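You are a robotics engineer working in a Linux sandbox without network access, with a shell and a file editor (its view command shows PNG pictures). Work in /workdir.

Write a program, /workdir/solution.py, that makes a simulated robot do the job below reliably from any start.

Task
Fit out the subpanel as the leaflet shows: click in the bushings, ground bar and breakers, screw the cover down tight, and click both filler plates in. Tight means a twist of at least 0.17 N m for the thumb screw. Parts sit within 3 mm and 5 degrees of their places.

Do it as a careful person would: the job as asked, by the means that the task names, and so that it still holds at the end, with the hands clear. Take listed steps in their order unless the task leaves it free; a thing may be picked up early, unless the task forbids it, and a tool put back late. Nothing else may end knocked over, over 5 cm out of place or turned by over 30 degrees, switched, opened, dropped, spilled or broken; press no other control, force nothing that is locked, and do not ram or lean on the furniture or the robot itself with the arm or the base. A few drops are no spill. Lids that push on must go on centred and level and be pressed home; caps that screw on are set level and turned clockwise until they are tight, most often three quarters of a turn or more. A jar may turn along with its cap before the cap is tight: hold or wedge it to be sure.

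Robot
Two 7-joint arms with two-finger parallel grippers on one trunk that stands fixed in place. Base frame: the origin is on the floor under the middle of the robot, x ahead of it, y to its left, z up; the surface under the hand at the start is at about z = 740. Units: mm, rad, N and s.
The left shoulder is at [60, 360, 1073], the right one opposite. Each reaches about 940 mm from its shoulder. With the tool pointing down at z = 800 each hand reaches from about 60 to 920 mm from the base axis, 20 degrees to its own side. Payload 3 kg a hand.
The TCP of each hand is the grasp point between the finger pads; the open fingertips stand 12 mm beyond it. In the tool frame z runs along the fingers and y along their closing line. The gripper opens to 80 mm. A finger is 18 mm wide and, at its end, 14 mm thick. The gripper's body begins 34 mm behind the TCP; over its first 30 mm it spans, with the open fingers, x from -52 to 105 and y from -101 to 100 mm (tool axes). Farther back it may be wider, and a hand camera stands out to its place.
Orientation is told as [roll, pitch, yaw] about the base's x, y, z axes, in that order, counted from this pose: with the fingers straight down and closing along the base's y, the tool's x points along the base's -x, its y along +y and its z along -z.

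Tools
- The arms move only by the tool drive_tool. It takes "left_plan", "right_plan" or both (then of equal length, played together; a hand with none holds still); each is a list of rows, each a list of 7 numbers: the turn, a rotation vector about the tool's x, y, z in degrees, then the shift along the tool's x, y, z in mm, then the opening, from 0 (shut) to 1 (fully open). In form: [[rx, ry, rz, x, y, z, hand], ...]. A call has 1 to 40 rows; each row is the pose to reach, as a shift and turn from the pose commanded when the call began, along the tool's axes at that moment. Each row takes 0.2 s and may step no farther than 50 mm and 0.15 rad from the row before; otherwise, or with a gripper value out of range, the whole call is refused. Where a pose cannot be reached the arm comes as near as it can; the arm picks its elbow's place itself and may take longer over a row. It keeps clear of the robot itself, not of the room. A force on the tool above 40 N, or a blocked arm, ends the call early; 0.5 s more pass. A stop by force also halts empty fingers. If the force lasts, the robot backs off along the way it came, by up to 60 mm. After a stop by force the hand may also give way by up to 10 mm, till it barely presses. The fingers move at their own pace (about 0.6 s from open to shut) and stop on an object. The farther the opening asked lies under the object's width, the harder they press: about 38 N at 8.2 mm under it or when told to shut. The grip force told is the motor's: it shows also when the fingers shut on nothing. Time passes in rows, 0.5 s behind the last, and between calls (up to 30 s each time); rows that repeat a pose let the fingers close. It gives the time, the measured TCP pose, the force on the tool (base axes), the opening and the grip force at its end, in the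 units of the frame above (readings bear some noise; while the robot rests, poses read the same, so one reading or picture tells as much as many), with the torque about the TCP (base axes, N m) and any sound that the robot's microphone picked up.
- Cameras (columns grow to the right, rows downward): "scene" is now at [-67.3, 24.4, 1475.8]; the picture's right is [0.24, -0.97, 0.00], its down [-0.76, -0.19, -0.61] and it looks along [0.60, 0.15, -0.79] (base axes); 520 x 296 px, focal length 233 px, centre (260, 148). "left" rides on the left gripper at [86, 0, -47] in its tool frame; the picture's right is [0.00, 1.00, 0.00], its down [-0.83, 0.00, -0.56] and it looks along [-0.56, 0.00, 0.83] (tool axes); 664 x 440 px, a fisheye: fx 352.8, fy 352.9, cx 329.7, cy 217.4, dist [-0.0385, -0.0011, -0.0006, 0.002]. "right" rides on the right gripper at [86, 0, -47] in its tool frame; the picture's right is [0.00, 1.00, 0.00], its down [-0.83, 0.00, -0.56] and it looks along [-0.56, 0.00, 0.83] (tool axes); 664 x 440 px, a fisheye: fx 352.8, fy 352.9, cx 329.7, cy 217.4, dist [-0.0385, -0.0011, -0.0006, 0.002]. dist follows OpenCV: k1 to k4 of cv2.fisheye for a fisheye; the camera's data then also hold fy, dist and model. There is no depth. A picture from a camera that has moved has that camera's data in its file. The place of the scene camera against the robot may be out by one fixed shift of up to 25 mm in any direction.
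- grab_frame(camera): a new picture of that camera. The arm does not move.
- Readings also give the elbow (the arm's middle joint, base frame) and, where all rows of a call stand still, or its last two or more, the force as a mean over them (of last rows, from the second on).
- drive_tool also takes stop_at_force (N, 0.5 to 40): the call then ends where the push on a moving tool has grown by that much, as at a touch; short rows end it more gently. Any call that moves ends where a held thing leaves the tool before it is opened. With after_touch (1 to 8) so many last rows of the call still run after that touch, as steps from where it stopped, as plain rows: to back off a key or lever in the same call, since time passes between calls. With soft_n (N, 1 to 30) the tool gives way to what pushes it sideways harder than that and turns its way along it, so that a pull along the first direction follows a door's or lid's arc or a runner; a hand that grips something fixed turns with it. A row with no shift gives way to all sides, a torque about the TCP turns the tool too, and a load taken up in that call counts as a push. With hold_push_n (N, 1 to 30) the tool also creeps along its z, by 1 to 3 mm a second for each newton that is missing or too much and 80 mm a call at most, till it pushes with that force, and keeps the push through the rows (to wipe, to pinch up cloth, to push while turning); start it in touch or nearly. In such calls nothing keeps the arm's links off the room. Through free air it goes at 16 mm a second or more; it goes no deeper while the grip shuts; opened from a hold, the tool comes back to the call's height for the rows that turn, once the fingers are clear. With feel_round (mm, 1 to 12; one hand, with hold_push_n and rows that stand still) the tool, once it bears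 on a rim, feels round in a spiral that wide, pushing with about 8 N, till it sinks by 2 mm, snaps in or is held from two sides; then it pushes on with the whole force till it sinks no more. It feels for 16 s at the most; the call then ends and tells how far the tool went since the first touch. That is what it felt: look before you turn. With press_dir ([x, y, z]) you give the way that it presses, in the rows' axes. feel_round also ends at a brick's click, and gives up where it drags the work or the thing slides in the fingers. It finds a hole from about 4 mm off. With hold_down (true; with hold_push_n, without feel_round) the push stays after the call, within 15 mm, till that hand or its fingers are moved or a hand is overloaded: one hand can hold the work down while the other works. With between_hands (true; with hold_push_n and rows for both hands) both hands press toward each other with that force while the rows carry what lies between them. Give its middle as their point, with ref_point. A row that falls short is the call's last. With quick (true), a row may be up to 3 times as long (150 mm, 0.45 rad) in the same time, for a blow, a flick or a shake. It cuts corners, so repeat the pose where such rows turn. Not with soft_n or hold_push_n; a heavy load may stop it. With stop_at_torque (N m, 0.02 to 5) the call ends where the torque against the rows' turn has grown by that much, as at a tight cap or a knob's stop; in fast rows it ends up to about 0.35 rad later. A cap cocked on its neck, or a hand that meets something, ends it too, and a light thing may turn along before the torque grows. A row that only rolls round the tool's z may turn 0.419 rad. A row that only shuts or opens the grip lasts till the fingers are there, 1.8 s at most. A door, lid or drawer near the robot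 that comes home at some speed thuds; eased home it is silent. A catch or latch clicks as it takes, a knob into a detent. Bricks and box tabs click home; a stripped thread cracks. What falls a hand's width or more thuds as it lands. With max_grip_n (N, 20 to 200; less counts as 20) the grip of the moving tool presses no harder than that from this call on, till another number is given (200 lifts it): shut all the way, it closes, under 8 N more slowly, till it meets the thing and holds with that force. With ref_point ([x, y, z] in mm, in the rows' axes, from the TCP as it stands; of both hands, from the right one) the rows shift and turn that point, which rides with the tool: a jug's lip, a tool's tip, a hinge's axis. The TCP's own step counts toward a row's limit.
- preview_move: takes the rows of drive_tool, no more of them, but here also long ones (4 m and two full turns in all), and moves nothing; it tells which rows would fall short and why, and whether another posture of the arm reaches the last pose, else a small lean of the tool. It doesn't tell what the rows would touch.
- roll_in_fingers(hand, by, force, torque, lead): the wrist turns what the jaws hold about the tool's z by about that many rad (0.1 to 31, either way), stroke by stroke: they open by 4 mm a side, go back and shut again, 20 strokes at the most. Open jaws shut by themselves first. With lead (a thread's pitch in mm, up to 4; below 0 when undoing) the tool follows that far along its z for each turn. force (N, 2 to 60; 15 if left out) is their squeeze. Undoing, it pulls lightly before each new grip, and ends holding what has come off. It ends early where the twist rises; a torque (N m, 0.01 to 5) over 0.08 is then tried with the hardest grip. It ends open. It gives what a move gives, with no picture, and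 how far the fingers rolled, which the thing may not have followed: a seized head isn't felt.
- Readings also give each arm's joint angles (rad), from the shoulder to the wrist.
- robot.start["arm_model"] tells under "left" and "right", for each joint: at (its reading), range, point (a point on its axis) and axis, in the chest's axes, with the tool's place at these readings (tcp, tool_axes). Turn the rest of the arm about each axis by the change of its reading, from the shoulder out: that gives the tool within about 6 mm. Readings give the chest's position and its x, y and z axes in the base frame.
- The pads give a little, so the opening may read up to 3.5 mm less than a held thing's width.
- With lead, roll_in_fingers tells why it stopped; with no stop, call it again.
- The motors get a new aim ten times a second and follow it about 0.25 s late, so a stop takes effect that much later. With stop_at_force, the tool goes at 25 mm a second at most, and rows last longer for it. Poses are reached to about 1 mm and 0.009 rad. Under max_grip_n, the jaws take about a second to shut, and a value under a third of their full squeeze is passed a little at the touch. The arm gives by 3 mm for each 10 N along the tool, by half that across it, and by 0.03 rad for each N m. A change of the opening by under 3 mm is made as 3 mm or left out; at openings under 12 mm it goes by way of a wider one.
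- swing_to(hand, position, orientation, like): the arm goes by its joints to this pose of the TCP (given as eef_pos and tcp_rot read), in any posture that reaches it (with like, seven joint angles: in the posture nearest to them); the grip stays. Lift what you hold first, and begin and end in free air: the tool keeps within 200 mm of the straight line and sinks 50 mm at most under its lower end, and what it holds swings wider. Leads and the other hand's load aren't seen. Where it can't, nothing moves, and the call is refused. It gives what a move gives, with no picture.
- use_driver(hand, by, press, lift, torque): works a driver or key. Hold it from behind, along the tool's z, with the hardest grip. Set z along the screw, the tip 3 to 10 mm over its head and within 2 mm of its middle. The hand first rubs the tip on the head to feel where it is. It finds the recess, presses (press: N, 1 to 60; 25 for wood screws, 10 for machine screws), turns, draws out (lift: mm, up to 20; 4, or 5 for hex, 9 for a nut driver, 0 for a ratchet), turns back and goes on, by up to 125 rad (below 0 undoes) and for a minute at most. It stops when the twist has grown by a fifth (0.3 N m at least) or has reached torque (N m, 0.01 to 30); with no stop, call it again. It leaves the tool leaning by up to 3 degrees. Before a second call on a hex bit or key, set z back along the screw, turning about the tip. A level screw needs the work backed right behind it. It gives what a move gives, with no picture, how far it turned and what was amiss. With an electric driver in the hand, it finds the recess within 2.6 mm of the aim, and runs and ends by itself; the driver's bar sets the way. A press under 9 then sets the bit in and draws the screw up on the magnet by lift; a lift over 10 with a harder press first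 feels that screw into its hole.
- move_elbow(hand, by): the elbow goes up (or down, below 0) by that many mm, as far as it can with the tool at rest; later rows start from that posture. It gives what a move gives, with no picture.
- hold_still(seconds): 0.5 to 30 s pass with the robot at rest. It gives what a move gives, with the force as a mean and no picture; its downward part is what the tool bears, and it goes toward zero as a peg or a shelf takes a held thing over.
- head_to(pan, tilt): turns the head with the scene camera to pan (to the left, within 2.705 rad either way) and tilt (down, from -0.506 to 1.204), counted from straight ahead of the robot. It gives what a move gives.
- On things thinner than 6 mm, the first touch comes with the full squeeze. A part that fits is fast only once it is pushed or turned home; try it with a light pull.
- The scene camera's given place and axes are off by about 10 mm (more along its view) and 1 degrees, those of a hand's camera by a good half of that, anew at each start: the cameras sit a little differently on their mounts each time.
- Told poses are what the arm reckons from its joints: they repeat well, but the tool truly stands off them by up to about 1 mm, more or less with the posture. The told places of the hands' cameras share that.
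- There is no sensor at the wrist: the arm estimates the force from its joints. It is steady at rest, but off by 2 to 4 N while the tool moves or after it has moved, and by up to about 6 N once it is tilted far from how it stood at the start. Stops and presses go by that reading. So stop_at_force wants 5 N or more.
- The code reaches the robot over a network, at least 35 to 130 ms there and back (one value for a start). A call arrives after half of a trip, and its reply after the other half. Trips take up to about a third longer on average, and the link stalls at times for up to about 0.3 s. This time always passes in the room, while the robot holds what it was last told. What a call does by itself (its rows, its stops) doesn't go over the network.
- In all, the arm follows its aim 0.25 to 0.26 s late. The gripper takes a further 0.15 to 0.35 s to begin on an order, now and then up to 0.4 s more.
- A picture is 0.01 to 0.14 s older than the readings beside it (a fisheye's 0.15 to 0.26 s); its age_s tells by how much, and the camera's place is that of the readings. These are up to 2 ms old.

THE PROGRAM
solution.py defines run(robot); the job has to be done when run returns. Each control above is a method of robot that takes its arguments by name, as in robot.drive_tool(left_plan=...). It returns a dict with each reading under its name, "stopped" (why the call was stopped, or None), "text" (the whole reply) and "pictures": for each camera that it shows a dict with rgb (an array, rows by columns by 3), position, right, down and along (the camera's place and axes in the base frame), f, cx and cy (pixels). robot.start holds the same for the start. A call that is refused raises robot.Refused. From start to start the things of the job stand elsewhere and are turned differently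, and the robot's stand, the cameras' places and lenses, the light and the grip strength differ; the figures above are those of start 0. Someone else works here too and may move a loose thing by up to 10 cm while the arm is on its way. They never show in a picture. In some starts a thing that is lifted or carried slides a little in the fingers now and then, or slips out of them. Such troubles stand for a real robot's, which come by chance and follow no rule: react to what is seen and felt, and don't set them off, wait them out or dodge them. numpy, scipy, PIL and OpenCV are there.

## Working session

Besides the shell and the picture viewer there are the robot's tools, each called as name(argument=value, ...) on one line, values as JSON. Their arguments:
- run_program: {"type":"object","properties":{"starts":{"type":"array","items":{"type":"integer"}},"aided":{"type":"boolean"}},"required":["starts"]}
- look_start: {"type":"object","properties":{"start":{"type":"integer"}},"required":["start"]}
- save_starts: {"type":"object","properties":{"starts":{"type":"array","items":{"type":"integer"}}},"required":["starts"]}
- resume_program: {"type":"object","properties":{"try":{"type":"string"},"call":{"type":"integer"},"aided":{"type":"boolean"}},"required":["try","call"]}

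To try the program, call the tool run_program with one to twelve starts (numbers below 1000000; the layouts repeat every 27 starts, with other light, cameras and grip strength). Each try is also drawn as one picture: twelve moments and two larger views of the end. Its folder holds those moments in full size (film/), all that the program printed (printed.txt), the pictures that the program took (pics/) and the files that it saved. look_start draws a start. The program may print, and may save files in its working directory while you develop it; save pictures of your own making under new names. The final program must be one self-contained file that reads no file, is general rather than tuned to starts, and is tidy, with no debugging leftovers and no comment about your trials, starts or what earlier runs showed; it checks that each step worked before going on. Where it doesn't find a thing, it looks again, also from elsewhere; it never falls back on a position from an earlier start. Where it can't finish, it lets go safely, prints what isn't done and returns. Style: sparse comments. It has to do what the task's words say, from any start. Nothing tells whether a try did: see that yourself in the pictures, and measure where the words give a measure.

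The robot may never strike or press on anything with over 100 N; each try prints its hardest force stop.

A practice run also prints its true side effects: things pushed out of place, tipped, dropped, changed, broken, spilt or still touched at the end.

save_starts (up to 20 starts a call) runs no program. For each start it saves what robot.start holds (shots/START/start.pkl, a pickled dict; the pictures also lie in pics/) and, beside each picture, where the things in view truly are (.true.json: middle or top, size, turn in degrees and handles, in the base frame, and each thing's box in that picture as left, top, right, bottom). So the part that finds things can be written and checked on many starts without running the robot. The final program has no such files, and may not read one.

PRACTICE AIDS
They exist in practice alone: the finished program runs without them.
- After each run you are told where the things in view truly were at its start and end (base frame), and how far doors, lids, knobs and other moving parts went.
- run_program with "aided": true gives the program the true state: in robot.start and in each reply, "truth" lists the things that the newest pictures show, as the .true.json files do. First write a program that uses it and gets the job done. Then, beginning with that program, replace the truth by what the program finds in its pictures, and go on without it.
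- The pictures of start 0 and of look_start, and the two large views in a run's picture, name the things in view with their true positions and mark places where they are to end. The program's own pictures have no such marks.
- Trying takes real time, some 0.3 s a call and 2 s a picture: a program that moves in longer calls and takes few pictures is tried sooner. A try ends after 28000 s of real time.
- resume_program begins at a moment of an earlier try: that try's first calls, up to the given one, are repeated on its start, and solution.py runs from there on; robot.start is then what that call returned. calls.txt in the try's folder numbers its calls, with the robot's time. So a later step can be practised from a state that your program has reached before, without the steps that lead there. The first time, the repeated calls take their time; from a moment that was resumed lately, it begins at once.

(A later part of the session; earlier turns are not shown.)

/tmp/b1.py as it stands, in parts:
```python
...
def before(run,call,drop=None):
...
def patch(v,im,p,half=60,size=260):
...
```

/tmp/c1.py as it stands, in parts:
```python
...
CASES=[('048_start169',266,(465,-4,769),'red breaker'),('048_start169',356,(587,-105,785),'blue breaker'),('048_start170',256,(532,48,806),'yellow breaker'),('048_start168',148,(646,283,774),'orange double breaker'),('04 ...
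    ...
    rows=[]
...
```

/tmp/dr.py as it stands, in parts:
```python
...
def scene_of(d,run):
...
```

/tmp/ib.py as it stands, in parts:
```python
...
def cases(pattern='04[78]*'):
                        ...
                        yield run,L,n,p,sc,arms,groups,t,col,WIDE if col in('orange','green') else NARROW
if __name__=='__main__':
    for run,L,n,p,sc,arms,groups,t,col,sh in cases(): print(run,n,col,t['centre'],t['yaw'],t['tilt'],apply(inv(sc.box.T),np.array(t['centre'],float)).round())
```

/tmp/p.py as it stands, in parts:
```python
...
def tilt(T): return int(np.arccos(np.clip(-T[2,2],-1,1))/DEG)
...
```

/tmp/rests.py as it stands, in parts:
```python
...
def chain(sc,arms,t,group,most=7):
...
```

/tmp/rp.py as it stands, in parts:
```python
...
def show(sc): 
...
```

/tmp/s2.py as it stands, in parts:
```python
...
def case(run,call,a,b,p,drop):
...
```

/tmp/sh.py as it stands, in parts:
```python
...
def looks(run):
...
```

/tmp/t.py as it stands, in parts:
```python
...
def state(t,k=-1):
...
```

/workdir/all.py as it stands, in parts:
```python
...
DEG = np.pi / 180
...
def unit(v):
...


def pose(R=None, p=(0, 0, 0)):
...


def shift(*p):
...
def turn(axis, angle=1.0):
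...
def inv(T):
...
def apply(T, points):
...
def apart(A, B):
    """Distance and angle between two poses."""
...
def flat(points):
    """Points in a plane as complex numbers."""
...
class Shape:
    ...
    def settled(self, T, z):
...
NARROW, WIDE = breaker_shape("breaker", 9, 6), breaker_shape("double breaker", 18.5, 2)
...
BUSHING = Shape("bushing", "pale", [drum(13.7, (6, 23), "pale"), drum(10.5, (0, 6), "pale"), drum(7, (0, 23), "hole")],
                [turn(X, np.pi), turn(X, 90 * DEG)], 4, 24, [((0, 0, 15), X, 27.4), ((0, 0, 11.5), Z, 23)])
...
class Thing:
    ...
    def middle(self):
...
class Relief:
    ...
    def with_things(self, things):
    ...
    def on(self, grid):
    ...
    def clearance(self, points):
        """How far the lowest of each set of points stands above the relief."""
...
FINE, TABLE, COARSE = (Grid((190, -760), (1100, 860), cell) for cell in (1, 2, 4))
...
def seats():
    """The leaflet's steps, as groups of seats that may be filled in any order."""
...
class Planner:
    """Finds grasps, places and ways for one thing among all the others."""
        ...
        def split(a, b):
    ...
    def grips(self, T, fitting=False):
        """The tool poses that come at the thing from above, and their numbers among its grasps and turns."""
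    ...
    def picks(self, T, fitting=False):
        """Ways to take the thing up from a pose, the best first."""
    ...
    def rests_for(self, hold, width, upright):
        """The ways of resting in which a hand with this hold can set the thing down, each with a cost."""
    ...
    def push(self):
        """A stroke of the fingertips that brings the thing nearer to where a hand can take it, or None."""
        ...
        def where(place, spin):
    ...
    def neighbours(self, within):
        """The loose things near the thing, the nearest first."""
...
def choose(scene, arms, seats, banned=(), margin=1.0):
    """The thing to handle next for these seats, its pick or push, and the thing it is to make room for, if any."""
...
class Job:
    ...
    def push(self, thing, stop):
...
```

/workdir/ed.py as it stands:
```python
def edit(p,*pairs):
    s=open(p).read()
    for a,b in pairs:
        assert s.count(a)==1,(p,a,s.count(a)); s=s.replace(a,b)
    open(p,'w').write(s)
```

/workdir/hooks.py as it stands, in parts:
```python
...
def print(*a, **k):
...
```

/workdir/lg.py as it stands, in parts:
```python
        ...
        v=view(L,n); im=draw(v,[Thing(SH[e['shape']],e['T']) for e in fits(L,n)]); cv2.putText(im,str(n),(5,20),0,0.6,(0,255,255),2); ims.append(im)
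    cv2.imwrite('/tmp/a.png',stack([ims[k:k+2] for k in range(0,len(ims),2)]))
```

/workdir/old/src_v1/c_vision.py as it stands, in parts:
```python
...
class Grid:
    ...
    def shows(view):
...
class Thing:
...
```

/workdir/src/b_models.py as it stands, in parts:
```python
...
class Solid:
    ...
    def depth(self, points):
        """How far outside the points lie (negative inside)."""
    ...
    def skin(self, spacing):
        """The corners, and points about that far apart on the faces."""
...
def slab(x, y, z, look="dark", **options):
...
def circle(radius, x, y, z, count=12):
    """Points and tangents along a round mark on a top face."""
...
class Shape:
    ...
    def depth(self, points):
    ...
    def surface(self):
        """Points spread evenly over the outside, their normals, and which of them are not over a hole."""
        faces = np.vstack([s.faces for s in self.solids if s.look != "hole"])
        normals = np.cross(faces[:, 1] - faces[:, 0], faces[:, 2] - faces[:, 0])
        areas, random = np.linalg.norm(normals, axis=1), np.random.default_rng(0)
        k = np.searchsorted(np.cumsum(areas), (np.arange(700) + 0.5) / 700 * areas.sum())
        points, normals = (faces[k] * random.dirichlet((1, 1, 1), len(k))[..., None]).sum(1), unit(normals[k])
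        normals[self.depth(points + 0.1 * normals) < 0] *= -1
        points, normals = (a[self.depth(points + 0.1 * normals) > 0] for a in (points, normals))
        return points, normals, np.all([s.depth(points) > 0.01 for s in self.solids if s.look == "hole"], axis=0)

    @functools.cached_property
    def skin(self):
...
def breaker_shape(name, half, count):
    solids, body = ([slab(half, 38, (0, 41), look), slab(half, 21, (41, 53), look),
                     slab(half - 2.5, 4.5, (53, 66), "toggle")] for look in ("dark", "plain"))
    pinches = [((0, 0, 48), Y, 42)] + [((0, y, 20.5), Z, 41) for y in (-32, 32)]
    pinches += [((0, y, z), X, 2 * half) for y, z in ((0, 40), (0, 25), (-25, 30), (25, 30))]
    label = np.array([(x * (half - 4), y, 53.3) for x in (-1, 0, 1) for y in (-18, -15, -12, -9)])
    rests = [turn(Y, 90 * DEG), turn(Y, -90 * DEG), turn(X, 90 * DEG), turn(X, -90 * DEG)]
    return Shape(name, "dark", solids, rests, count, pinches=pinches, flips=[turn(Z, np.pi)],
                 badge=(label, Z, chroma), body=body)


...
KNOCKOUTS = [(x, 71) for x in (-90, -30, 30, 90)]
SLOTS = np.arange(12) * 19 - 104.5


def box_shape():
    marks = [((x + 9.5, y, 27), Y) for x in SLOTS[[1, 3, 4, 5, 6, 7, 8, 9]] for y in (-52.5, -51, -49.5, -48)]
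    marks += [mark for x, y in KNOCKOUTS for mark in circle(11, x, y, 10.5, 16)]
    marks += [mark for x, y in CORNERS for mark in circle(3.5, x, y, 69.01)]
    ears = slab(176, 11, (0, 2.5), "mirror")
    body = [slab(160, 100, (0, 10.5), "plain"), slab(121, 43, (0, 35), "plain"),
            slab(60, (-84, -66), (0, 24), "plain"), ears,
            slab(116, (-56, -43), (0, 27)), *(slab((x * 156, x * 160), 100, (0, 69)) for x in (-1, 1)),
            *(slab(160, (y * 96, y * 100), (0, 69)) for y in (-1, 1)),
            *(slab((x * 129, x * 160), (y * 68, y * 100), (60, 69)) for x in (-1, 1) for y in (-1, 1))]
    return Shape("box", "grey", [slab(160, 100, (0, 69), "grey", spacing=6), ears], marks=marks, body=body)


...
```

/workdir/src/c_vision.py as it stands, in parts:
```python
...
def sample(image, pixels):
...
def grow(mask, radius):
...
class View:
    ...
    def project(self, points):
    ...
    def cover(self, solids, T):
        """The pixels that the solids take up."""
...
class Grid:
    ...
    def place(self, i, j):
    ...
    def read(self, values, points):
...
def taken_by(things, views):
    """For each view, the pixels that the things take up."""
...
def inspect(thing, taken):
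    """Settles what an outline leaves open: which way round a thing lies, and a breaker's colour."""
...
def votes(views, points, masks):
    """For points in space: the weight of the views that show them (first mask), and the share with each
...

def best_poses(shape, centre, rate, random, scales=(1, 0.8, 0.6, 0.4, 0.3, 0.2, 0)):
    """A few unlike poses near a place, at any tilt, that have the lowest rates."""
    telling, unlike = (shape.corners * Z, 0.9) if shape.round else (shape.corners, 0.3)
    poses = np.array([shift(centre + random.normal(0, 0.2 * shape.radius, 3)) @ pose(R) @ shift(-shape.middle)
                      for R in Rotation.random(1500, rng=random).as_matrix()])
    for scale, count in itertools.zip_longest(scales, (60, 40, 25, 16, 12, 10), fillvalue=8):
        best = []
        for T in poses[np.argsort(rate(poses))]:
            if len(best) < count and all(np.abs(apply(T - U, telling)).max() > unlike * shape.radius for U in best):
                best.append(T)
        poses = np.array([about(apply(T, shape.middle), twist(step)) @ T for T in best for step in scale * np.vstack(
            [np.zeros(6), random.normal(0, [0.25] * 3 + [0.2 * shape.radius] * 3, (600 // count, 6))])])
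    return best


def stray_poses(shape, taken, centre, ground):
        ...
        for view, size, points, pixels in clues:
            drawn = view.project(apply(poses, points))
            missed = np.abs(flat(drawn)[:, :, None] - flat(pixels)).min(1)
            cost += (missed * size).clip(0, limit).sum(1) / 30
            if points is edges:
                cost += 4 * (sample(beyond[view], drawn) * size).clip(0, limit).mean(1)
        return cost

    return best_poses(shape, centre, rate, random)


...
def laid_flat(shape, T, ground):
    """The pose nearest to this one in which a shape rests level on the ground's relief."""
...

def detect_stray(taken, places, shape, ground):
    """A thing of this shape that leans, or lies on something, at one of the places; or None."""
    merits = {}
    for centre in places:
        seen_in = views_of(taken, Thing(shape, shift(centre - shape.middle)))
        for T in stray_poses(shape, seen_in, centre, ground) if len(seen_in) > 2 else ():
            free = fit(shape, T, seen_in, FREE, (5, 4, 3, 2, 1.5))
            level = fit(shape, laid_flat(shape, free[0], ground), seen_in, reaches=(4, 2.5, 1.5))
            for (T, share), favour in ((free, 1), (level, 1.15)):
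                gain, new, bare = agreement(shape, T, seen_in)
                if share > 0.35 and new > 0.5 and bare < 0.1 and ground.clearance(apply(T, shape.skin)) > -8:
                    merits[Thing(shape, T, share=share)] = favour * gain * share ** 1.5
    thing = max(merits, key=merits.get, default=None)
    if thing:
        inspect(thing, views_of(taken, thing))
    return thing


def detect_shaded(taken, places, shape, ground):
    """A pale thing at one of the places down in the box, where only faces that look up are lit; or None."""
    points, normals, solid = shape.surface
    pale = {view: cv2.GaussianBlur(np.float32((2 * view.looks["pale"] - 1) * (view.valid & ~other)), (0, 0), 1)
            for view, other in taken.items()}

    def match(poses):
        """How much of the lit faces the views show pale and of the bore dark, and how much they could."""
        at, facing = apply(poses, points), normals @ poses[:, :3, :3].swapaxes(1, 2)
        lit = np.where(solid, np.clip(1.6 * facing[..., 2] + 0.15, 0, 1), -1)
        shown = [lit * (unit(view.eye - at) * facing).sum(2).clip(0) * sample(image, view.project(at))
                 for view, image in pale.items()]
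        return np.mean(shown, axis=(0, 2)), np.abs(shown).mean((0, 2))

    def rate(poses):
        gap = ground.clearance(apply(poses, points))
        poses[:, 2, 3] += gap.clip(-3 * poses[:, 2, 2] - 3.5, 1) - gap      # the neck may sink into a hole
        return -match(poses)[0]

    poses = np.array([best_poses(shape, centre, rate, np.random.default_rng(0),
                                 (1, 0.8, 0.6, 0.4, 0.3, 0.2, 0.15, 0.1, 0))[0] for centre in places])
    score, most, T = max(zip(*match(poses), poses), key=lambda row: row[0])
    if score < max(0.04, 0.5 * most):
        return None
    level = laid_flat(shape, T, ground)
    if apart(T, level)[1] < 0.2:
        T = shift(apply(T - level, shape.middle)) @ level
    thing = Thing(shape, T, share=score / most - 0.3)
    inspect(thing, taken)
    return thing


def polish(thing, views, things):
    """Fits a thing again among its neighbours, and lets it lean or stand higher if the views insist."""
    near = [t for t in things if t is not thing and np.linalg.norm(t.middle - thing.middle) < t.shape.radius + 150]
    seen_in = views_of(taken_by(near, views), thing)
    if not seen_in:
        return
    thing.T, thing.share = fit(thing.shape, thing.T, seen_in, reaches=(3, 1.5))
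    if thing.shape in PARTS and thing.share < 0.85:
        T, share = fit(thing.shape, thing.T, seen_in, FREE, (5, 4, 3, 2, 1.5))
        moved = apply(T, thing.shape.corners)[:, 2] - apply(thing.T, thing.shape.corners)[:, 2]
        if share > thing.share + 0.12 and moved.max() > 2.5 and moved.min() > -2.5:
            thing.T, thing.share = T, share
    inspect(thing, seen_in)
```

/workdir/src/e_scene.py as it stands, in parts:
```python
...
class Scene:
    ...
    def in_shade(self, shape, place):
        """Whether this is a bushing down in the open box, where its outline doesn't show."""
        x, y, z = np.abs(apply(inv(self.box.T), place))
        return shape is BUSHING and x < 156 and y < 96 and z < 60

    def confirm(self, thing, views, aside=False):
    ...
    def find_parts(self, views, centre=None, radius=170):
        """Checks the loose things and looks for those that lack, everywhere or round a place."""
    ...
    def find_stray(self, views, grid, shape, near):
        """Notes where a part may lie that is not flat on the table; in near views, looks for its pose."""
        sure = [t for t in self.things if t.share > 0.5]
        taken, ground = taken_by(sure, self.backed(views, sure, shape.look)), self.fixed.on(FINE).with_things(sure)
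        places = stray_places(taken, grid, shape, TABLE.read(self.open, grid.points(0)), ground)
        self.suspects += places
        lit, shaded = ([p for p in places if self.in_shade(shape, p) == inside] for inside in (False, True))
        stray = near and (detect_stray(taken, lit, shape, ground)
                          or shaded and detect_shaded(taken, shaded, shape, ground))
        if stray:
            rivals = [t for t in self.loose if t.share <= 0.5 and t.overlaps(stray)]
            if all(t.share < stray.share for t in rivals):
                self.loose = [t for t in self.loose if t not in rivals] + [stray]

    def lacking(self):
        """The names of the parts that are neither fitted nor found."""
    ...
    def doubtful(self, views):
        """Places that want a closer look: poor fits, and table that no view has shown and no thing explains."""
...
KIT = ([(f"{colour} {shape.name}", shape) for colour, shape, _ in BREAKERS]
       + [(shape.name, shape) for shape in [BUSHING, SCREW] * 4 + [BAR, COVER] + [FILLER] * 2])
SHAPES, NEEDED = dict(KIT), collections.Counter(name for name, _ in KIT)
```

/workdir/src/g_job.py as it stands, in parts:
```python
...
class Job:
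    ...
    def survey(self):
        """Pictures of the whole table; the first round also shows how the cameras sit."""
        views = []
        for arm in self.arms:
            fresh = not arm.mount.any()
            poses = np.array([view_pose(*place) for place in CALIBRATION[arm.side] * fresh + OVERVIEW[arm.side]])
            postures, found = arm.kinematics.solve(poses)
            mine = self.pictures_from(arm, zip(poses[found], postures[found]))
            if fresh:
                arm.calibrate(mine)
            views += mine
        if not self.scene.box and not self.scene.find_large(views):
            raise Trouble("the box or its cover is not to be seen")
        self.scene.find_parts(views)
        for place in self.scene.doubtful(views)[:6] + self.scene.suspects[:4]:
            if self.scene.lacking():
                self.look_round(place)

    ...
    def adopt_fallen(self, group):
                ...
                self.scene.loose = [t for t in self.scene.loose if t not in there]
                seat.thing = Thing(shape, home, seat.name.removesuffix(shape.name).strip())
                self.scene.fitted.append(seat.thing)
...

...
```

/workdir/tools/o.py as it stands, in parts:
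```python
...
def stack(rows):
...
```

```bash
cd /workdir; export OMP_NUM_THREADS=1; python - <<'E'
from ed import edit
edit('src/c_vision.py',
('''def best_poses(shape, centre, rate, random, scales=(1, 0.8, 0.6, 0.4, 0.3, 0.2, 0)):
    """A few unlike poses near a place, at any tilt, that have the lowest rates."""
    telling, unlike = (shape.corners * Z, 0.9) if shape.round else (shape.corners, 0.3)
    poses = np.array([shift(centre + random.normal(0, 0.2 * shape.radius, 3)) @ pose(R) @ shift(-shape.middle)
                      for R in Rotation.random(1500, rng=random).as_matrix()])
''','''def scattered(point, place, spread, random, count=1500):
    """Poses at any tilt that bring a point of a shape near a place."""
    return np.array([shift(place + random.normal(0, spread, 3)) @ pose(R) @ shift(-point)
                     for R in Rotation.random(count, rng=random).as_matrix()])


FINELY = (1, 0.8, 0.6, 0.4, 0.3, 0.2, 0.15, 0.1, 0.05, 0)


def best_poses(shape, poses, rate, random, scales=(1, 0.8, 0.6, 0.4, 0.3, 0.2, 0)):
    """A few unlike poses with the lowest rates, bred from these by ever smaller random steps."""
    telling, unlike = (shape.corners * Z, 0.9) if shape.round else (shape.corners, 0.3)
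'''),
("    return best_poses(shape, centre, rate, random)\n","    return best_poses(shape, scattered(shape.middle, centre, 0.2 * shape.radius, random), rate, random)\n"),
("""    poses = np.array([best_poses(shape, centre, rate, np.random.default_rng(0),
                                 (1, 0.8, 0.6, 0.4, 0.3, 0.2, 0.15, 0.1, 0))[0] for centre in places])
""","""    random = np.random.default_rng(0)
    poses = np.array([best_poses(shape, scattered(shape.middle, centre, 4, random), rate, random, FINELY)[0]
                      for centre in places])
"""),
('''def polish(thing, views, things):''','''def detect_fallen(views, box, known, shape, ground):
    """A breaker that has fallen into the box, found by its toggle and fitted to the faint edges round it; or None."""
    layers = {}
    for view in views:
        coloured = np.any([view.cover([STRIP], box.T)] + [view.cover(t.shape.solids[1:], t.T) for t in known if t.colour],
                          axis=0)
        slope = flat(np.dstack(np.gradient(np.log(cv2.GaussianBlur(view.image.sum(2), (0, 0), 0.8) + 20))[::-1]))
        edge = slope ** 2 / (np.abs(slope) ** 2 + 0.025 ** 2)
        toggle = np.where(grow(coloured, 2), 0.3, grow(grow(view.looks["toggle"], -1), 1))
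        plain = view.looks["dark"] * (1.6 - np.abs(edge)) - 1
        sharp = np.float32(np.dstack([edge.real, edge.imag, toggle, plain]) * view.valid[..., None])
        layers[view] = (sharp + cv2.GaussianBlur(sharp, (0, 0), 2.5)) / 2

    places = apply(box.T, np.moveaxis(np.mgrid[-160:161:4, -100:101:4, 15:111:5], 0, -1))
    share = votes(views, places, lambda view: (view.valid, layers[view][..., 2] > 0.6))[1]
    share = ndimage.gaussian_filter(share, 0.8)
    if share.max() < 0.1:
        return None
    body = shape.solids[:2]
    points, tangents, n, m = np.vstack([s.edges[::2] for s in body]).transpose(1, 0, 2)
    real = shape.depth(points + n + m) > 0.5
    real &= (shape.depth(points + 1.5 * n - m) > 0) | (shape.depth(points + 1.5 * m - n) > 0) & (points[:, 2] != 41)
    points, tangents, n, m = points[real], tangents[real], n[real], m[real]
    faces, normals, _ = (a[::5] for a in shape.surface)
    keep = shape.solids[2].depth(faces) > 1
    keep &= faces[:, 2] < 52.9
    faces, normals = faces[keep], normals[keep]
    knob = shape.solids[2].skin(9)

    def match(poses):
        scores = 0
        for view, layer in layers.items():
            eye = apply(inv(poses), view.eye[None])
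            at = view.project(apply(poses, points))
            along = flat(view.project(apply(poses, points + tangents)) - at)
            seen = (((eye - points) * n).sum(2) > 0) | (((eye - points) * m).sum(2) > 0)
            edges = -(flat(sample(layer, at)) * (along.conj() / (np.abs(along) + 0.2)) ** 2).real
            facing = (unit(eye - faces) * normals).sum(2).clip(0)
            plain = sample(layer, view.project(apply(poses, faces)))[..., 3]
            toggle = sample(layer, view.project(apply(poses, knob)))[..., 2]
            scores = scores + np.array([(edges * seen).mean(1) * 1.5, (plain * facing).sum(1) / facing.sum(1), toggle.mean(1)])
        return scores / len(layers)

    def rate(poses):
        gap = ground.clearance(apply(poses, np.vstack([shape.corners, points[::2]])))
        poses[:, 2, 3] += gap.clip(-10, 3) - gap
        return -np.array([1, 0.3, 0.3]) @ match(poses)

    random = np.random.default_rng(0)
    poses = scattered(knob.mean(0), places[np.unravel_index(share.argmax(), share.shape)], (4, 4, 8), random, 12000)
    best = np.array(best_poses(shape, poses, lambda poses: np.concatenate([rate(p) for p in np.array_split(poses, 6)]), random, (0.6, 0.5, 0.4, 0.4, 0.3, 0.3, 0.2, 0.15, 0.1, 0.05, 0)))
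    return best, match(best).T, share.max(), places[np.unravel_index(share.argmax(), share.shape)]


def polish(thing, views, things):'''))
edit('src/b_models.py',
("""SLOTS = np.arange(12) * 19 - 104.5
""","""SLOTS = np.arange(12) * 19 - 104.5
STRIP = slab(116, (-56, -43), (0, 27))     # bears the slots' colours
"""),
("            slab(116, (-56, -43), (0, 27)), *(slab(","            STRIP, *(slab("))
E
python build.py; cat > /tmp/ib2.py <<'E'
exec(open('/tmp/ib.py').read().split("if __name__=='__main__':\n    for run,L,n,p,sc,arms")[0])
rows=[]
for run,L,n,p,sc,arms,groups,t,col,sh in cases(sys.argv[1] if sys.argv[1:] else '04[78]*'):
    vs=[view(L,k) for k in range(n-4,n+1)]; t0=time.time(); sure=[u for u in sc.things if np.linalg.norm(u.middle-t['centre'])>5]
    r=detect_fallen(vs,sc.box,sure,sh,sc.fixed.on(FINE).with_things(sure))
    if r is None: print(run,n,'none'); continue
    best,sco,share,anchor=r
    print(run[-3:],n,t['centre'],t['yaw'],t['tilt'],f'share {share:.2f}',anchor.round(),f'{time.time()-t0:.0f}s')
    for T,s in list(zip(best,sco))[:3]: print('    err',(apply(T,sh.middle)-t['centre']).round(1),'tilt',int(np.arccos(T[2,2])/DEG),np.array2string(s,precision=2),flush=True)
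    ims=[]
    for v in vs:
        im=np.ascontiguousarray((255*(v.rgb/255)**.7).astype(np.uint8)[...,::-1]); c=np.array(t['centre'],float); im=patch(v,im,c,75,250)
        cc=v.project(c); s=125/(75/np.linalg.norm(v.eye-c)*v.focal[0])
        for q in v.project(apply(best[0],np.vstack([so.edges[:,0] for so in sh.solids]))): cv2.circle(im,tuple(np.int32((q-cc)*s+125)),0,(0,255,0),-1)
        ims.append(im)
    rows.append(ims)
cv2.imwrite('/tmp/a.png',stack(rows[:6]))
E
python /tmp/ib2.py
```

```text
2880 linesTraceback (most recent call last):
  File "/tmp/ib2.py", line 5, in <module>
    r=detect_fallen(vs,sc.box,sure,sh,sc.fixed.on(FINE).with_things(sure))
  File "all.py", line 1069, in detect_fallen
    faces, normals, _ = (a[::5] for a in shape.surface)
    ^^^^^^^^^^^^^^^^^
  File "all.py", line 1069, in <genexpr>
    faces, normals, _ = (a[::5] for a in shape.surface)
                         ~^^^^^
IndexError: invalid index to scalar variable.
```

View /tmp/a.png

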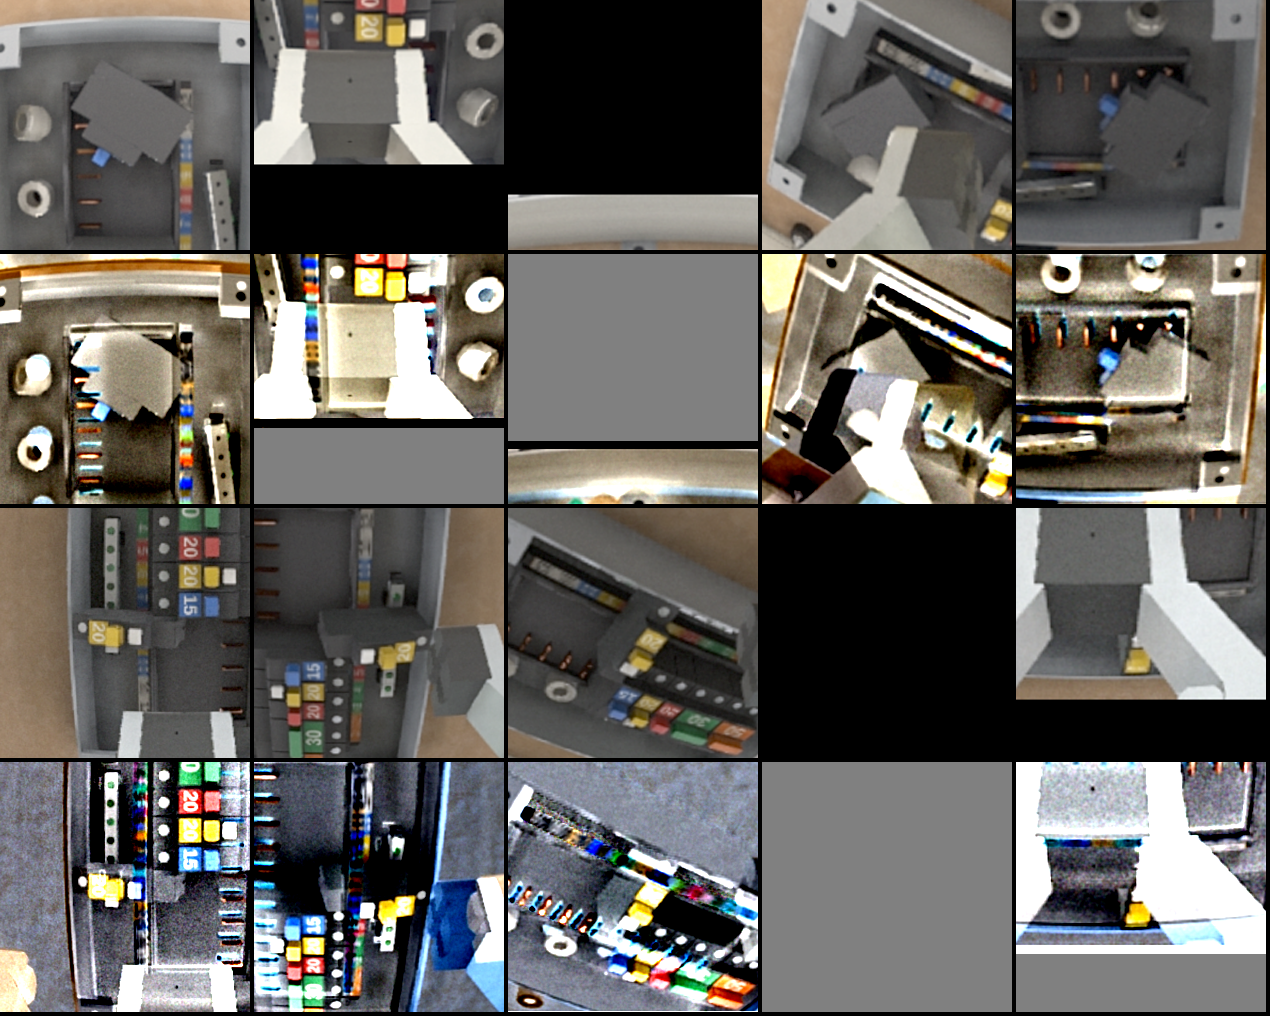

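```bash
cd /workdir; export OMP_NUM_THREADS=1; rm /tmp/a.png; python - <<'E'
from ed import edit
edit('src/b_models.py',
('"""Points spread evenly over the outside, their normals, and which of them are not over a hole."""','"""Points spread evenly over the outside, and their normals."""'),
("""        points, normals = (a[self.depth(points + 0.1 * normals) > 0] for a in (points, normals))
        return points, normals, np.all([s.depth(points) > 0.01 for s in self.solids if s.look == "hole"], axis=0)
""","""        return [a[self.depth(points + 0.1 * normals) > 0] for a in (points, normals)]
"""))
edit('src/c_vision.py',
("""    points, normals, solid = shape.surface
""","""    points, normals = shape.surface
    solid = np.all([s.depth(points) > 0.01 for s in shape.solids if s.look == "hole"], axis=0)
"""),
("""    body = shape.solids[:2]
    points, tangents, n, m = np.vstack([s.edges[::2] for s in body]).transpose(1, 0, 2)
    real = shape.depth(points + n + m) > 0.5
    real &= (shape.depth(points + 1.5 * n - m) > 0) | (shape.depth(points + 1.5 * m - n) > 0) & (points[:, 2] != 41)
    points, tangents, n, m = points[real], tangents[real], n[real], m[real]
    faces, normals, _ = (a[::5] for a in shape.surface)
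    keep = shape.solids[2].depth(faces) > 1
    keep &= faces[:, 2] < 52.9
    faces, normals = faces[keep], normals[keep]
    knob = shape.solids[2].skin(9)
""","""    case, top, knob = shape.solids
    edges = np.vstack([case.edges[top.depth(case.edges[:, 0]) > 0.1], top.edges[case.depth(top.edges[:, 0]) > 0.1]])
    points, tangents, n, m = edges[::2].transpose(1, 0, 2)
    faces, normals = (a[case.depth(shape.surface[0]) < 11][::6] for a in shape.surface)
    knob = knob.skin(9)
"""))
E
python build.py; python /tmp/ib2.py
```

```text
2875 lines
167 118 [590.0, 175.0, 800.0] -90.0 0 share 0.78 [590. 168. 820.] 5s
    err [0.1 0.9 0.4] tilt 2 [ 0.35 -0.05  0.61]
    err [-0.5  0.9  0.9] tilt 1 [ 0.33 -0.04  0.58]
    err [1.4 6.1 4.7] tilt 16 [ 0.18 -0.    0.57]
169 360 [587.0, -105.0, 785.0] 180.0 89 share 0.88 [603. -84. 785.] 4s
    err [ 1.9 -0.2 -1.9] tilt 90 [0.31 0.4  0.6 ]
    err [ 2.2 -0.3 -1.7] tilt 96 [0.31 0.38 0.6 ]
    err [ 1.4 -0.1  2.4] tilt 98 [0.24 0.36 0.65]
169 387 [587.0, -105.0, 785.0] 180.0 89 share 0.90 [603. -84. 785.] 4s
    err [ 0.3 -0.3 -0.7] tilt 94 [0.24 0.29 0.6 ]
    err [ 2.1  1.2 -0.1] tilt 89 [0.23 0.26 0.61]
    err [1.8 0.5 0.7] tilt 95 [0.19 0.29 0.54]
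169 434 [587.0, -105.0, 785.0] 180.0 89 share 0.87 [603. -84. 785.] 4s
    err [2.5 0.4 0.2] tilt 88 [0.32 0.32 0.57]
    err [2.  0.9 0. ] tilt 88 [0.29 0.31 0.56]
    err [ 1.9 -0.8  4.3] tilt 104 [0.22 0.26 0.59]
170 260 [532.0, 52.0, 806.0] -92.0 10 share 0.65 [530.  52. 835.] 5s
    err [-0.5 -1.   0.6] tilt 8 [0.29 0.03 0.45]
    err [ 0.2 -0.7  0.1] tilt 11 [ 0.28 -0.    0.45]
    err [-5.4 -1.1  4.8] tilt 4 [ 0.17 -0.08  0.49]
```

View /tmp/a.png

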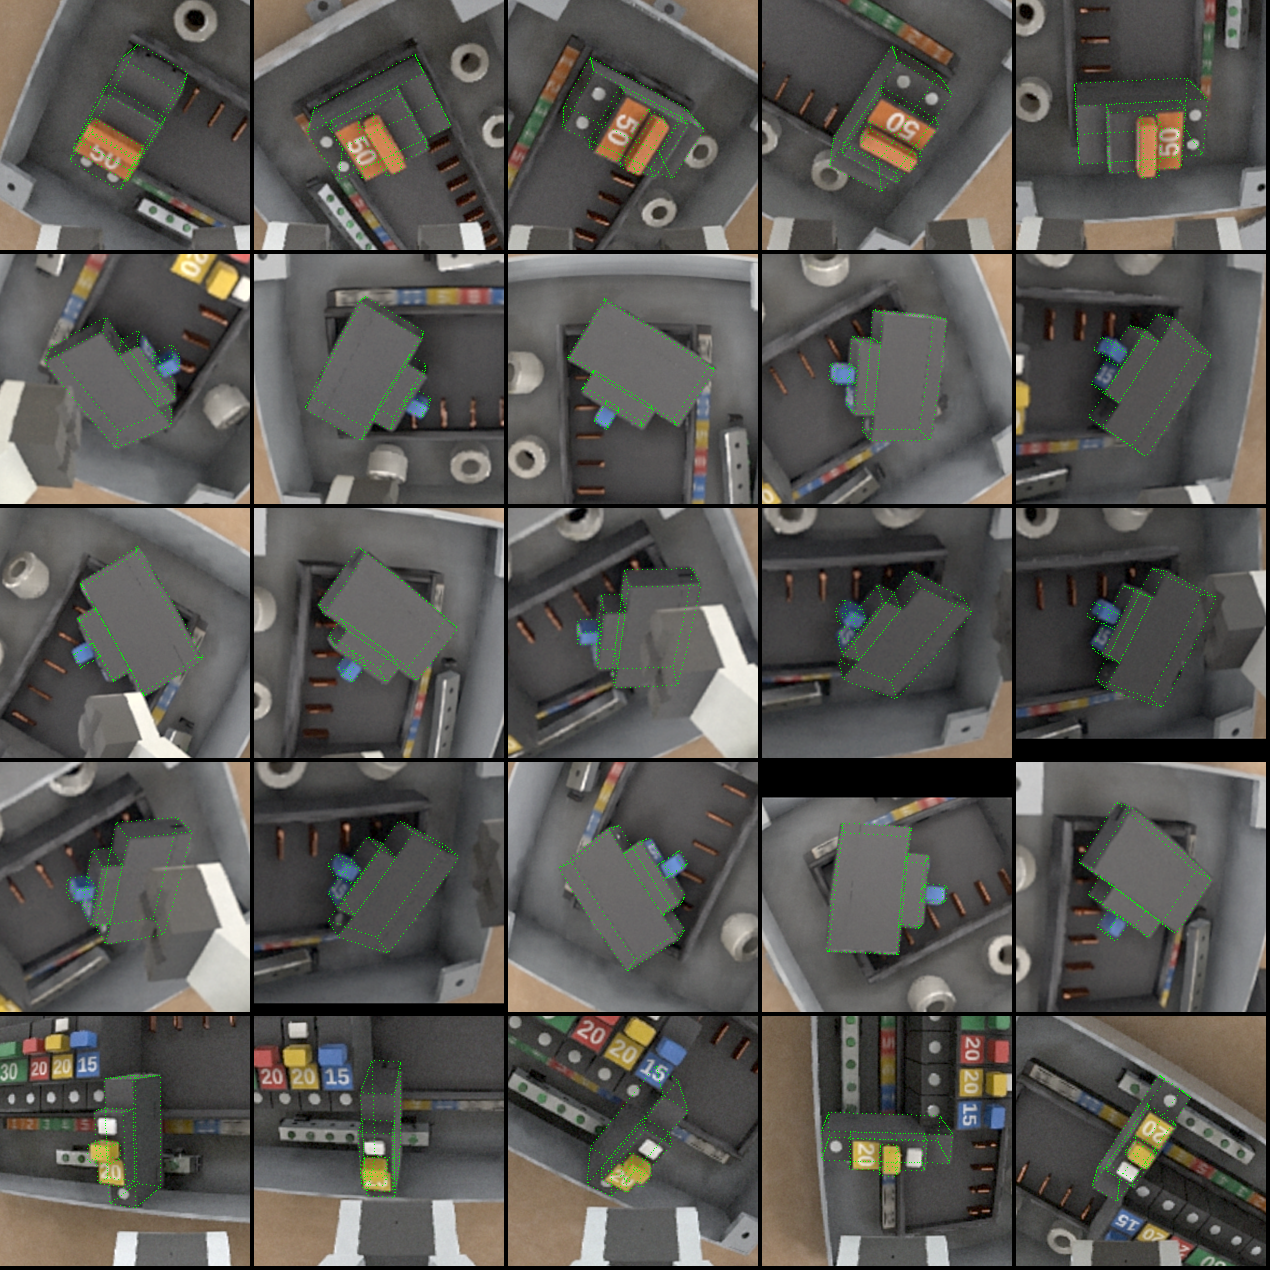

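```bash
cd /workdir; export OMP_NUM_THREADS=1; python - <<'E'
import re
from ed import edit
s=open('src/c_vision.py').read()
a,b=s.index('def detect_fallen'),s.index('def polish(')
s=s[:a]+'''def faint_clues(view, coloured):
    """Layers that show edges (as doubled angles), toggle colour outside a mask, and plain dark faces."""
    slope = flat(np.dstack(np.gradient(np.log(cv2.GaussianBlur(view.image.sum(2), (0, 0), 0.8) + 20))[::-1]))
    edge = slope ** 2 / (np.abs(slope) ** 2 + 0.025 ** 2)
    toggle = np.where(grow(coloured, 2), 0.3, grow(grow(view.looks["toggle"], -1), 1))
    plain = view.looks["dark"] * (1.6 - np.abs(edge)) - 1
    sharp = np.float32(np.dstack([edge.real, edge.imag, toggle, plain]) * view.valid[..., None])
    return (sharp + cv2.GaussianBlur(sharp, (0, 0), 2.5)) / 2


def detect_fallen(views, box, known, shape, ground):
    """A breaker that has fallen into the box, found by its toggle and fitted to the edges round it; or None."""
    coloured = [([STRIP], box.T)] + [(t.shape.solids[1:], t.T) for t in known if t.colour]
    layers = {view: faint_clues(view, np.any([view.cover(*part) for part in coloured], axis=0)) for view in views}
    places = apply(box.T, np.moveaxis(np.mgrid[-160:161:4, -100:101:4, 15:111:5], 0, -1))
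    share = ndimage.gaussian_filter(votes(views, places, lambda v: (v.valid, layers[v][..., 2] > 0.6))[1], 0.8)
    if share.max() < 0.25:
        return None
    case, top, knob = shape.solids
    edges = np.vstack([a.edges[b.depth(a.edges[:, 0]) > 0.1] for a, b in ((case, top), (top, case))])
    points, tangents, n, m = edges[::2].transpose(1, 0, 2)
    faces, normals = (a[case.depth(shape.surface[0]) < 11][::6] for a in shape.surface)
    knob = knob.skin(9)

    def match(poses, view):
        """How well a view bears out the edges, the faces and the toggle."""
        eye, at = apply(inv(poses), view.eye[None]), view.project(apply(poses, points))
        along = flat(view.project(apply(poses, points + tangents)) - at)
        seen = (((eye - points) * n).sum(2) > 0) | (((eye - points) * m).sum(2) > 0)
        edge = -(flat(sample(layers[view], at)) * (along.conj() / (np.abs(along) + 0.2)) ** 2).real
        facing = (unit(eye - faces) * normals).sum(2).clip(0)
        plain, toggle = (sample(layers[view], view.project(apply(poses, p)))[..., k] for p, k in ((faces, 3), (knob, 2)))
        return (edge * seen).mean(1), np.average(plain, 1, facing), toggle.mean(1)

    def rate(poses):
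        gap = ground.clearance(apply(poses, np.vstack([shape.corners, points[::2]])))
        poses[:, 2, 3] += gap.clip(-10, 3) - gap
        return -np.array([5, 1, 1]) @ sum(np.array(match(poses, view)) for view in views)

    random = np.random.default_rng(0)
    poses = scattered(knob.mean(0), places.reshape(-1, 3)[share.argmax()], (4, 4, 8), random, 12000)
    T = best_poses(shape, poses, rate, random, (0.6, 0.5, 0.4, *FINELY[3:], 0))[0]
    edge, _, toggle = np.mean([match(T[None], view) for view in views], axis=(0, 2))
    if edge < 0.09 or toggle < 0.3:
        return None
    return levelled(Thing(shape, T, share=0.37 + edge), taken_by([], views), ground, 0.1)


'''+s[b:]
open('src/c_vision.py','w').write(s)
edit('src/c_vision.py',
("""    level = laid_flat(shape, T, ground)
    if apart(T, level)[1] < 0.2:
        T = shift(apply(T - level, shape.middle)) @ level
    thing = Thing(shape, T, share=score / most - 0.3)
    inspect(thing, taken)
    return thing
""","""    return levelled(Thing(shape, T, share=score / most - 0.3), taken, ground, 0.2)
"""),
('''def detect_stray(taken''','''def levelled(thing, taken, ground, within):
    """A roughly fitted thing, turned level about its middle if it is within that angle of it, and inspected."""
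    level = laid_flat(thing.shape, thing.T, ground)
    if apart(thing.T, level)[1] < within:
        thing.T = shift(apply(thing.T - level, thing.shape.middle)) @ level
    inspect(thing, taken)
    return thing


def detect_stray(taken'''))
edit('src/e_scene.py',
('''        """Whether this is a bushing down in the open box, where its outline doesn't show."""
        x, y, z = np.abs(apply(inv(self.box.T), place))
        return shape is BUSHING and x < 156 and y < 96 and z < 60
''','''        """Whether this is a bushing or a breaker down in the box, where its outline hardly shows."""
        return shape in (BUSHING, NARROW, WIDE) and np.all(np.abs(apply(inv(self.box.T), place)[:2]) < (158, 98))
'''),
("""        lit, shaded = ([p for p in places if self.in_shade(shape, p) == inside] for inside in (False, True))
        stray = near and (detect_stray(taken, lit, shape, ground)
                          or shaded and detect_shaded(taken, shaded, shape, ground))
        if stray:
            rivals""","""        if not near:
            return
        lit, shaded = ([p for p in places if self.in_shade(shape, p) == inside] for inside in (False, True))
        stray = (detect_stray(taken, lit, shape, ground)
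                 or shape is BUSHING and shaded and detect_shaded(taken, shaded, shape, ground)
                 or shape in (NARROW, WIDE) and detect_fallen(views, self.box, sure, shape, ground))
        if stray:
            if not stray.colour:    # its toggle may be hidden under it
                stray.colour = colour_in(next(name for name in self.lacking() if SHAPES[name] is shape))
            rivals"""),
("""SHAPES, NEEDED = dict(KIT), collections.Counter(name for name, _ in KIT)
""","""SHAPES, NEEDED = dict(KIT), collections.Counter(name for name, _ in KIT)


def colour_in(name):
    return name.removesuffix(SHAPES[name].name).strip()
"""))
edit('src/g_job.py',
("seat.name.removesuffix(shape.name).strip()","colour_in(seat.name)"),
("self.scene.doubtful(views)[:6] + self.scene.suspects[:4]:","self.scene.doubtful(views)[:6] + self.scene.suspects[:4] + [self.scene.box.middle]:"))
E
python build.py; cat > /tmp/c3.py <<'E'
exec(open('/tmp/c1.py').read().split("if __name__=='__main__':\n    rows")[0])
for (run,n,p,name),call,drop in zip(CASES[:4],(1240,1700,1500,800),((369,-18),(369,-107),None,None)):
    if drop: sc,arms,groups,L=before(run,call,drop)
    else:
        exec(open('/tmp/dr.py').read().split('\n',1)[1].split('def drops')[0]); L=log(run); sc,arms,groups=scene_of([e for e in L if e['kind']=='drop' and e['n']==n-1][0],run)
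    old=list(sc.loose); t0=time.time(); vs=[view(L,k) for k in range(n,n+5)]
    sc.find_parts(vs,np.array(p,float)+(10,10,0)); new=[t for t in sc.loose if t not in old]
    print(run,sc.lacking(),[(t.name,int(np.arccos(t.T[2,2])/DEG),(t.middle-p).round(1),round(float(t.share),2)) for t in new],f'{time.time()-t0:.0f}s',flush=True)
    for t in new:
        g=next(g for g in seats() if g[0].name==t.name); sc.loose=[u for u in sc.loose if u is t or u.name!=t.name]
        for m in (1,0.4):
            r=choose(sc,arms,g,(),m); print('  ',m,r and (r[0].name,r[1].T.round(1)[:3,3],tilt(r[1].T),r[1].width,r[1].end is not None),f'{time.time()-t0:.0f}s',flush=True)
            if r: break
E
timeout 570 python /tmp/c3.py
```

```text
2886 lines
048_start169 ['bushing', 'ground bar'] [('red breaker', 144, array([ -6.8, -18.6,  -0.5]), 0.84), ('bushing', 51, array([ 52.6, -30.5,   4.3]), 0.29)] 18s
   1 ('red breaker', array([440.5, -34.8, 774.1]), 46, 0.0, True) 35s
   1 None 45s
   0.4 None 54s
048_start169 ['red breaker', 'bushing', 'ground bar'] [('blue breaker', 89, array([ 1.6, -0.4, -1.1]), 0.58), ('bushing', 89, array([ 71.8,  -4. , -24.2]), 0.29)] 20s
   1 ('blue breaker', array([600.7, -86.7, 793. ]), 7, np.int64(42), False) 20s
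   1 None 27s
   0.4 None 33s
048_start170 ['red breaker', 'bushing', 'ground bar'] [('yellow breaker', 12, array([-0.7,  3.3,  2.4]), 0.53)] 20s
   1 ('yellow breaker', array([531.9,  51.3, 813. ]), 4, np.int64(18), False) 20s
048_start168 ['bushing'] [('orange double breaker', 136, array([0.7, 1.5, 0.6]), 0.87), ('bushing', 89, array([  15.5, -172.2,  -11.8]), 0.45)] 12s
   1 None 15s
   0.4 None 16s
   1 None 21s
   0.4 ('bushing', array([658.5, 109.5, 773.9]), 29, np.float64(27.4), False) 21s
```

```bash
cd /workdir; export OMP_NUM_THREADS=1; cat /tmp/rests.py; python - <<'E'
from ed import edit
edit('src/b_models.py',
("for y, z in ((0, 40), (0, 25), (-25, 30), (25, 30))]","for y, z in ((0, 40), (0, 25), (-25, 30), (25, 30), (-24, 12), (24, 12))]"))
edit('src/c_vision.py',
("FINELY = (1, 0.8, 0.6, 0.4, 0.3, 0.2, 0.15, 0.1, 0.05, 0)","FINELY = (*np.geomspace(0.8, 0.04, 18), 0)"),
("(0.6, 0.5, 0.4, *FINELY[3:], 0))[0]","FINELY)[0]"))
E
python build.py; timeout 500 python /tmp/c3.py
```

```text
exec(open('/tmp/t.py').read())
def restof(t):
    ups=[(r@t.shape.alike)[:,2,:3]@t.T[2,:3] for r in t.shape.rests]; return int(np.argmax([u.max() for u in ups]))
def chain(sc,arms,t,group,most=7):
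    out=[]
    for n in range(most):
        res=choose(sc,arms,group) or choose(sc,arms,group,margin=0.4)
        if not res: return out+['**STUCK**']
        u,p,goal=res
        if p.end is not None: return out+['push']
        pl=Planner(sc,arms,u); txt=f'{restof(u)}{p.arm.side[0]}{tilt(p.T)}w{p.width:g}'
        st=pl.to_table(p.arm,p.hold,p.width,away=goal.middle) if goal else pl.onward(p.arm,p.hold,p.width,group)
        if isinstance(st,tuple):
            k=st[1]; txt+=f'>pass{k.width:g}'; st=pl.onward(k.arm,k.hold,k.width,group,True)
        if not st: return out+[txt+'**NOWHERE**']
        if st.seat: return out+[txt+'>in']
        u.T=u.shape.settled(st.T@st.hold,740); out.append(txt)
    return out+['**LOOP**']
if __name__=='__main__':
    sc,arms,_,L=state('046_start157',-1); G=seats(); rng=np.random.default_rng(int(sys.argv[2]) if len(sys.argv)>2 else 0)
    fitted=list(sc.fitted)
    for shape in PARTS:
        if not any(a in shape.name for a in sys.argv[1].split(',')): continue
        group=[g for g in G if g[0].shape is shape][-1]
        sc.fitted=fitted if shape in (SCREW,FILLER) else []
        if shape is SCREW: sc.fitted=[f for f in fitted if f.shape is not SCREW]
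        for k,rest in enumerate(shape.rests):
            for place in ((380,0),(500,-300),(780,-150),(400,450)):
                t=Thing(shape,shift(*place,740)@turn(Z,rng.uniform(0,7))@rest,group[0].name.split()[0] if shape in (NARROW,WIDE) else None); sc.loose=[t]; t0=time.time()
                print(shape.name,k,place,' '.join(chain(sc,arms,t,group)),f'{time.time()-t0:.0f}s',flush=True)
2886 lines
048_start169 ['bushing', 'ground bar'] [('red breaker', 144, array([ -6.8, -18.6,  -0.5]), 0.84), ('bushing', 53, array([ 52.3, -30.2,   4.2]), 0.29)] 23s
   1 ('red breaker', array([458.3, -23.8, 801.7]), 1, np.int64(18), False) 28s
   1 None 38s
   0.4 None 47s
048_start169 ['red breaker', 'bushing', 'ground bar'] [('blue breaker', 89, array([ 1.7,  0.5, -1.6]), 0.58), ('bushing', 89, array([ 71.8,  -4.1, -24.4]), 0.28)] 26s
   1 ('blue breaker', array([600.7, -85.8, 792.5]), 7, np.int64(42), False) 27s
   1 None 32s
   0.4 None 38s
048_start170 ['red breaker', 'bushing', 'ground bar'] [('yellow breaker', 10, array([-0.4,  2.6,  0.6]), 0.56)] 24s
   1 ('yellow breaker', array([532.4,  50.6, 811.2]), 3, np.int64(18), False) 25s
048_start168 ['bushing'] [('orange double breaker', 136, array([0.7, 1.5, 0.6]), 0.87), ('bushing', 89, array([  15.7, -172.7,  -13.2]), 0.45)] 13s
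   1 None 16s
   0.4 None 17s
   1 None 22s
   0.4 ('bushing', array([655.5, 107.7, 772.9]), 15, np.float64(27.4), False) 22s
```

```bash
cd /workdir; export OMP_NUM_THREADS=1; cat > /tmp/c4.py <<'E'
exec(open('/tmp/ib.py').read().split("def cases(pattern")[0]); exec(open('/tmp/rests.py').read().split('\n',1)[1].split("if __name__")[0])
run='048_start168'; L=log(run); sc,arms,groups=scene_of([e for e in L if e['kind']=='state'][-3],run)
t=next(t for t in sc.loose if 'orange' in t.name); print(t.T.round(2),t.middle,sc.box.T[:3,3],[(u.name,u.middle.round()) for u in Planner(sc,arms,t).neighbours(130)])
for wo in ((),Planner(sc,arms,t).neighbours(130)):
  for m in (1,0.4):
    p=Planner(sc,arms,t,wo,(),m); picks=p.picks(t.T); print(len(wo),m,len(p.grips(t.T)[0]),len(picks),[(tilt(k.T),len(p.rests_for(k.hold,k.width,False))) for k in picks[:8]],p.push() is not None)
sc,arms,_,L=state('046_start157',-1); sc.fitted=[]; rng=np.random.default_rng(0)
for shape in (NARROW,WIDE):
    group=[g for g in seats() if g[0].shape is shape][-1]
    for a in (140,-140):
        for place in ((380,0),(500,-300),(780,-150)):
            t=Thing(shape,shape.settled(shift(*place,740)@turn(Z,rng.uniform(0,7))@turn(X,a*DEG),740),group[0].name.split()[0]); sc.loose=[t]; t0=time.time()
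            print(shape.name,a,place,' '.join(chain(sc,arms,t,group)),f'{time.time()-t0:.0f}s',flush=True)
E
timeout 560 python /tmp/c4.py
```

```text
[[ -0.01   0.82  -0.57 665.55]
 [  0.88   0.28   0.38 272.02]
 [  0.47  -0.5   -0.73 798.38]
 [  0.     0.     0.     1.  ]] [646.64 284.48 774.38] [591.06  80.49 740.  ] [('cover', array([589., 470., 759.]))]
0 1 0 0 [] False
0 0.4 0 0 [] False
1 1 0 0 [] False
1 0.4 0 0 [] False
breaker 140 (380, 0) 3l2w18>pass42>in 5s
breaker 140 (500, -300) 3r4w18>pass42>in 2s
breaker 140 (780, -150) 3r4w18>pass42>in 2s
breaker -140 (380, 0) 4l2w18>pass42>in 2s
breaker -140 (500, -300) 4r4w18>pass42>in 2s
breaker -140 (780, -150) 4r9w18>pass42>in 1s
double breaker 140 (380, 0) 3l2w37>pass42 0r0w42>in 2s
double breaker 140 (500, -300) 3r9w37>pass42>in 2s
double breaker 140 (780, -150) 3r12w37>pass42>in 2s
double breaker -140 (380, 0) 4r2w37>pass42>in 2s
double breaker -140 (500, -300) 4r4w37>pass42>in 2s
double breaker -140 (780, -150) 4r9w37>pass42>in 1s
```

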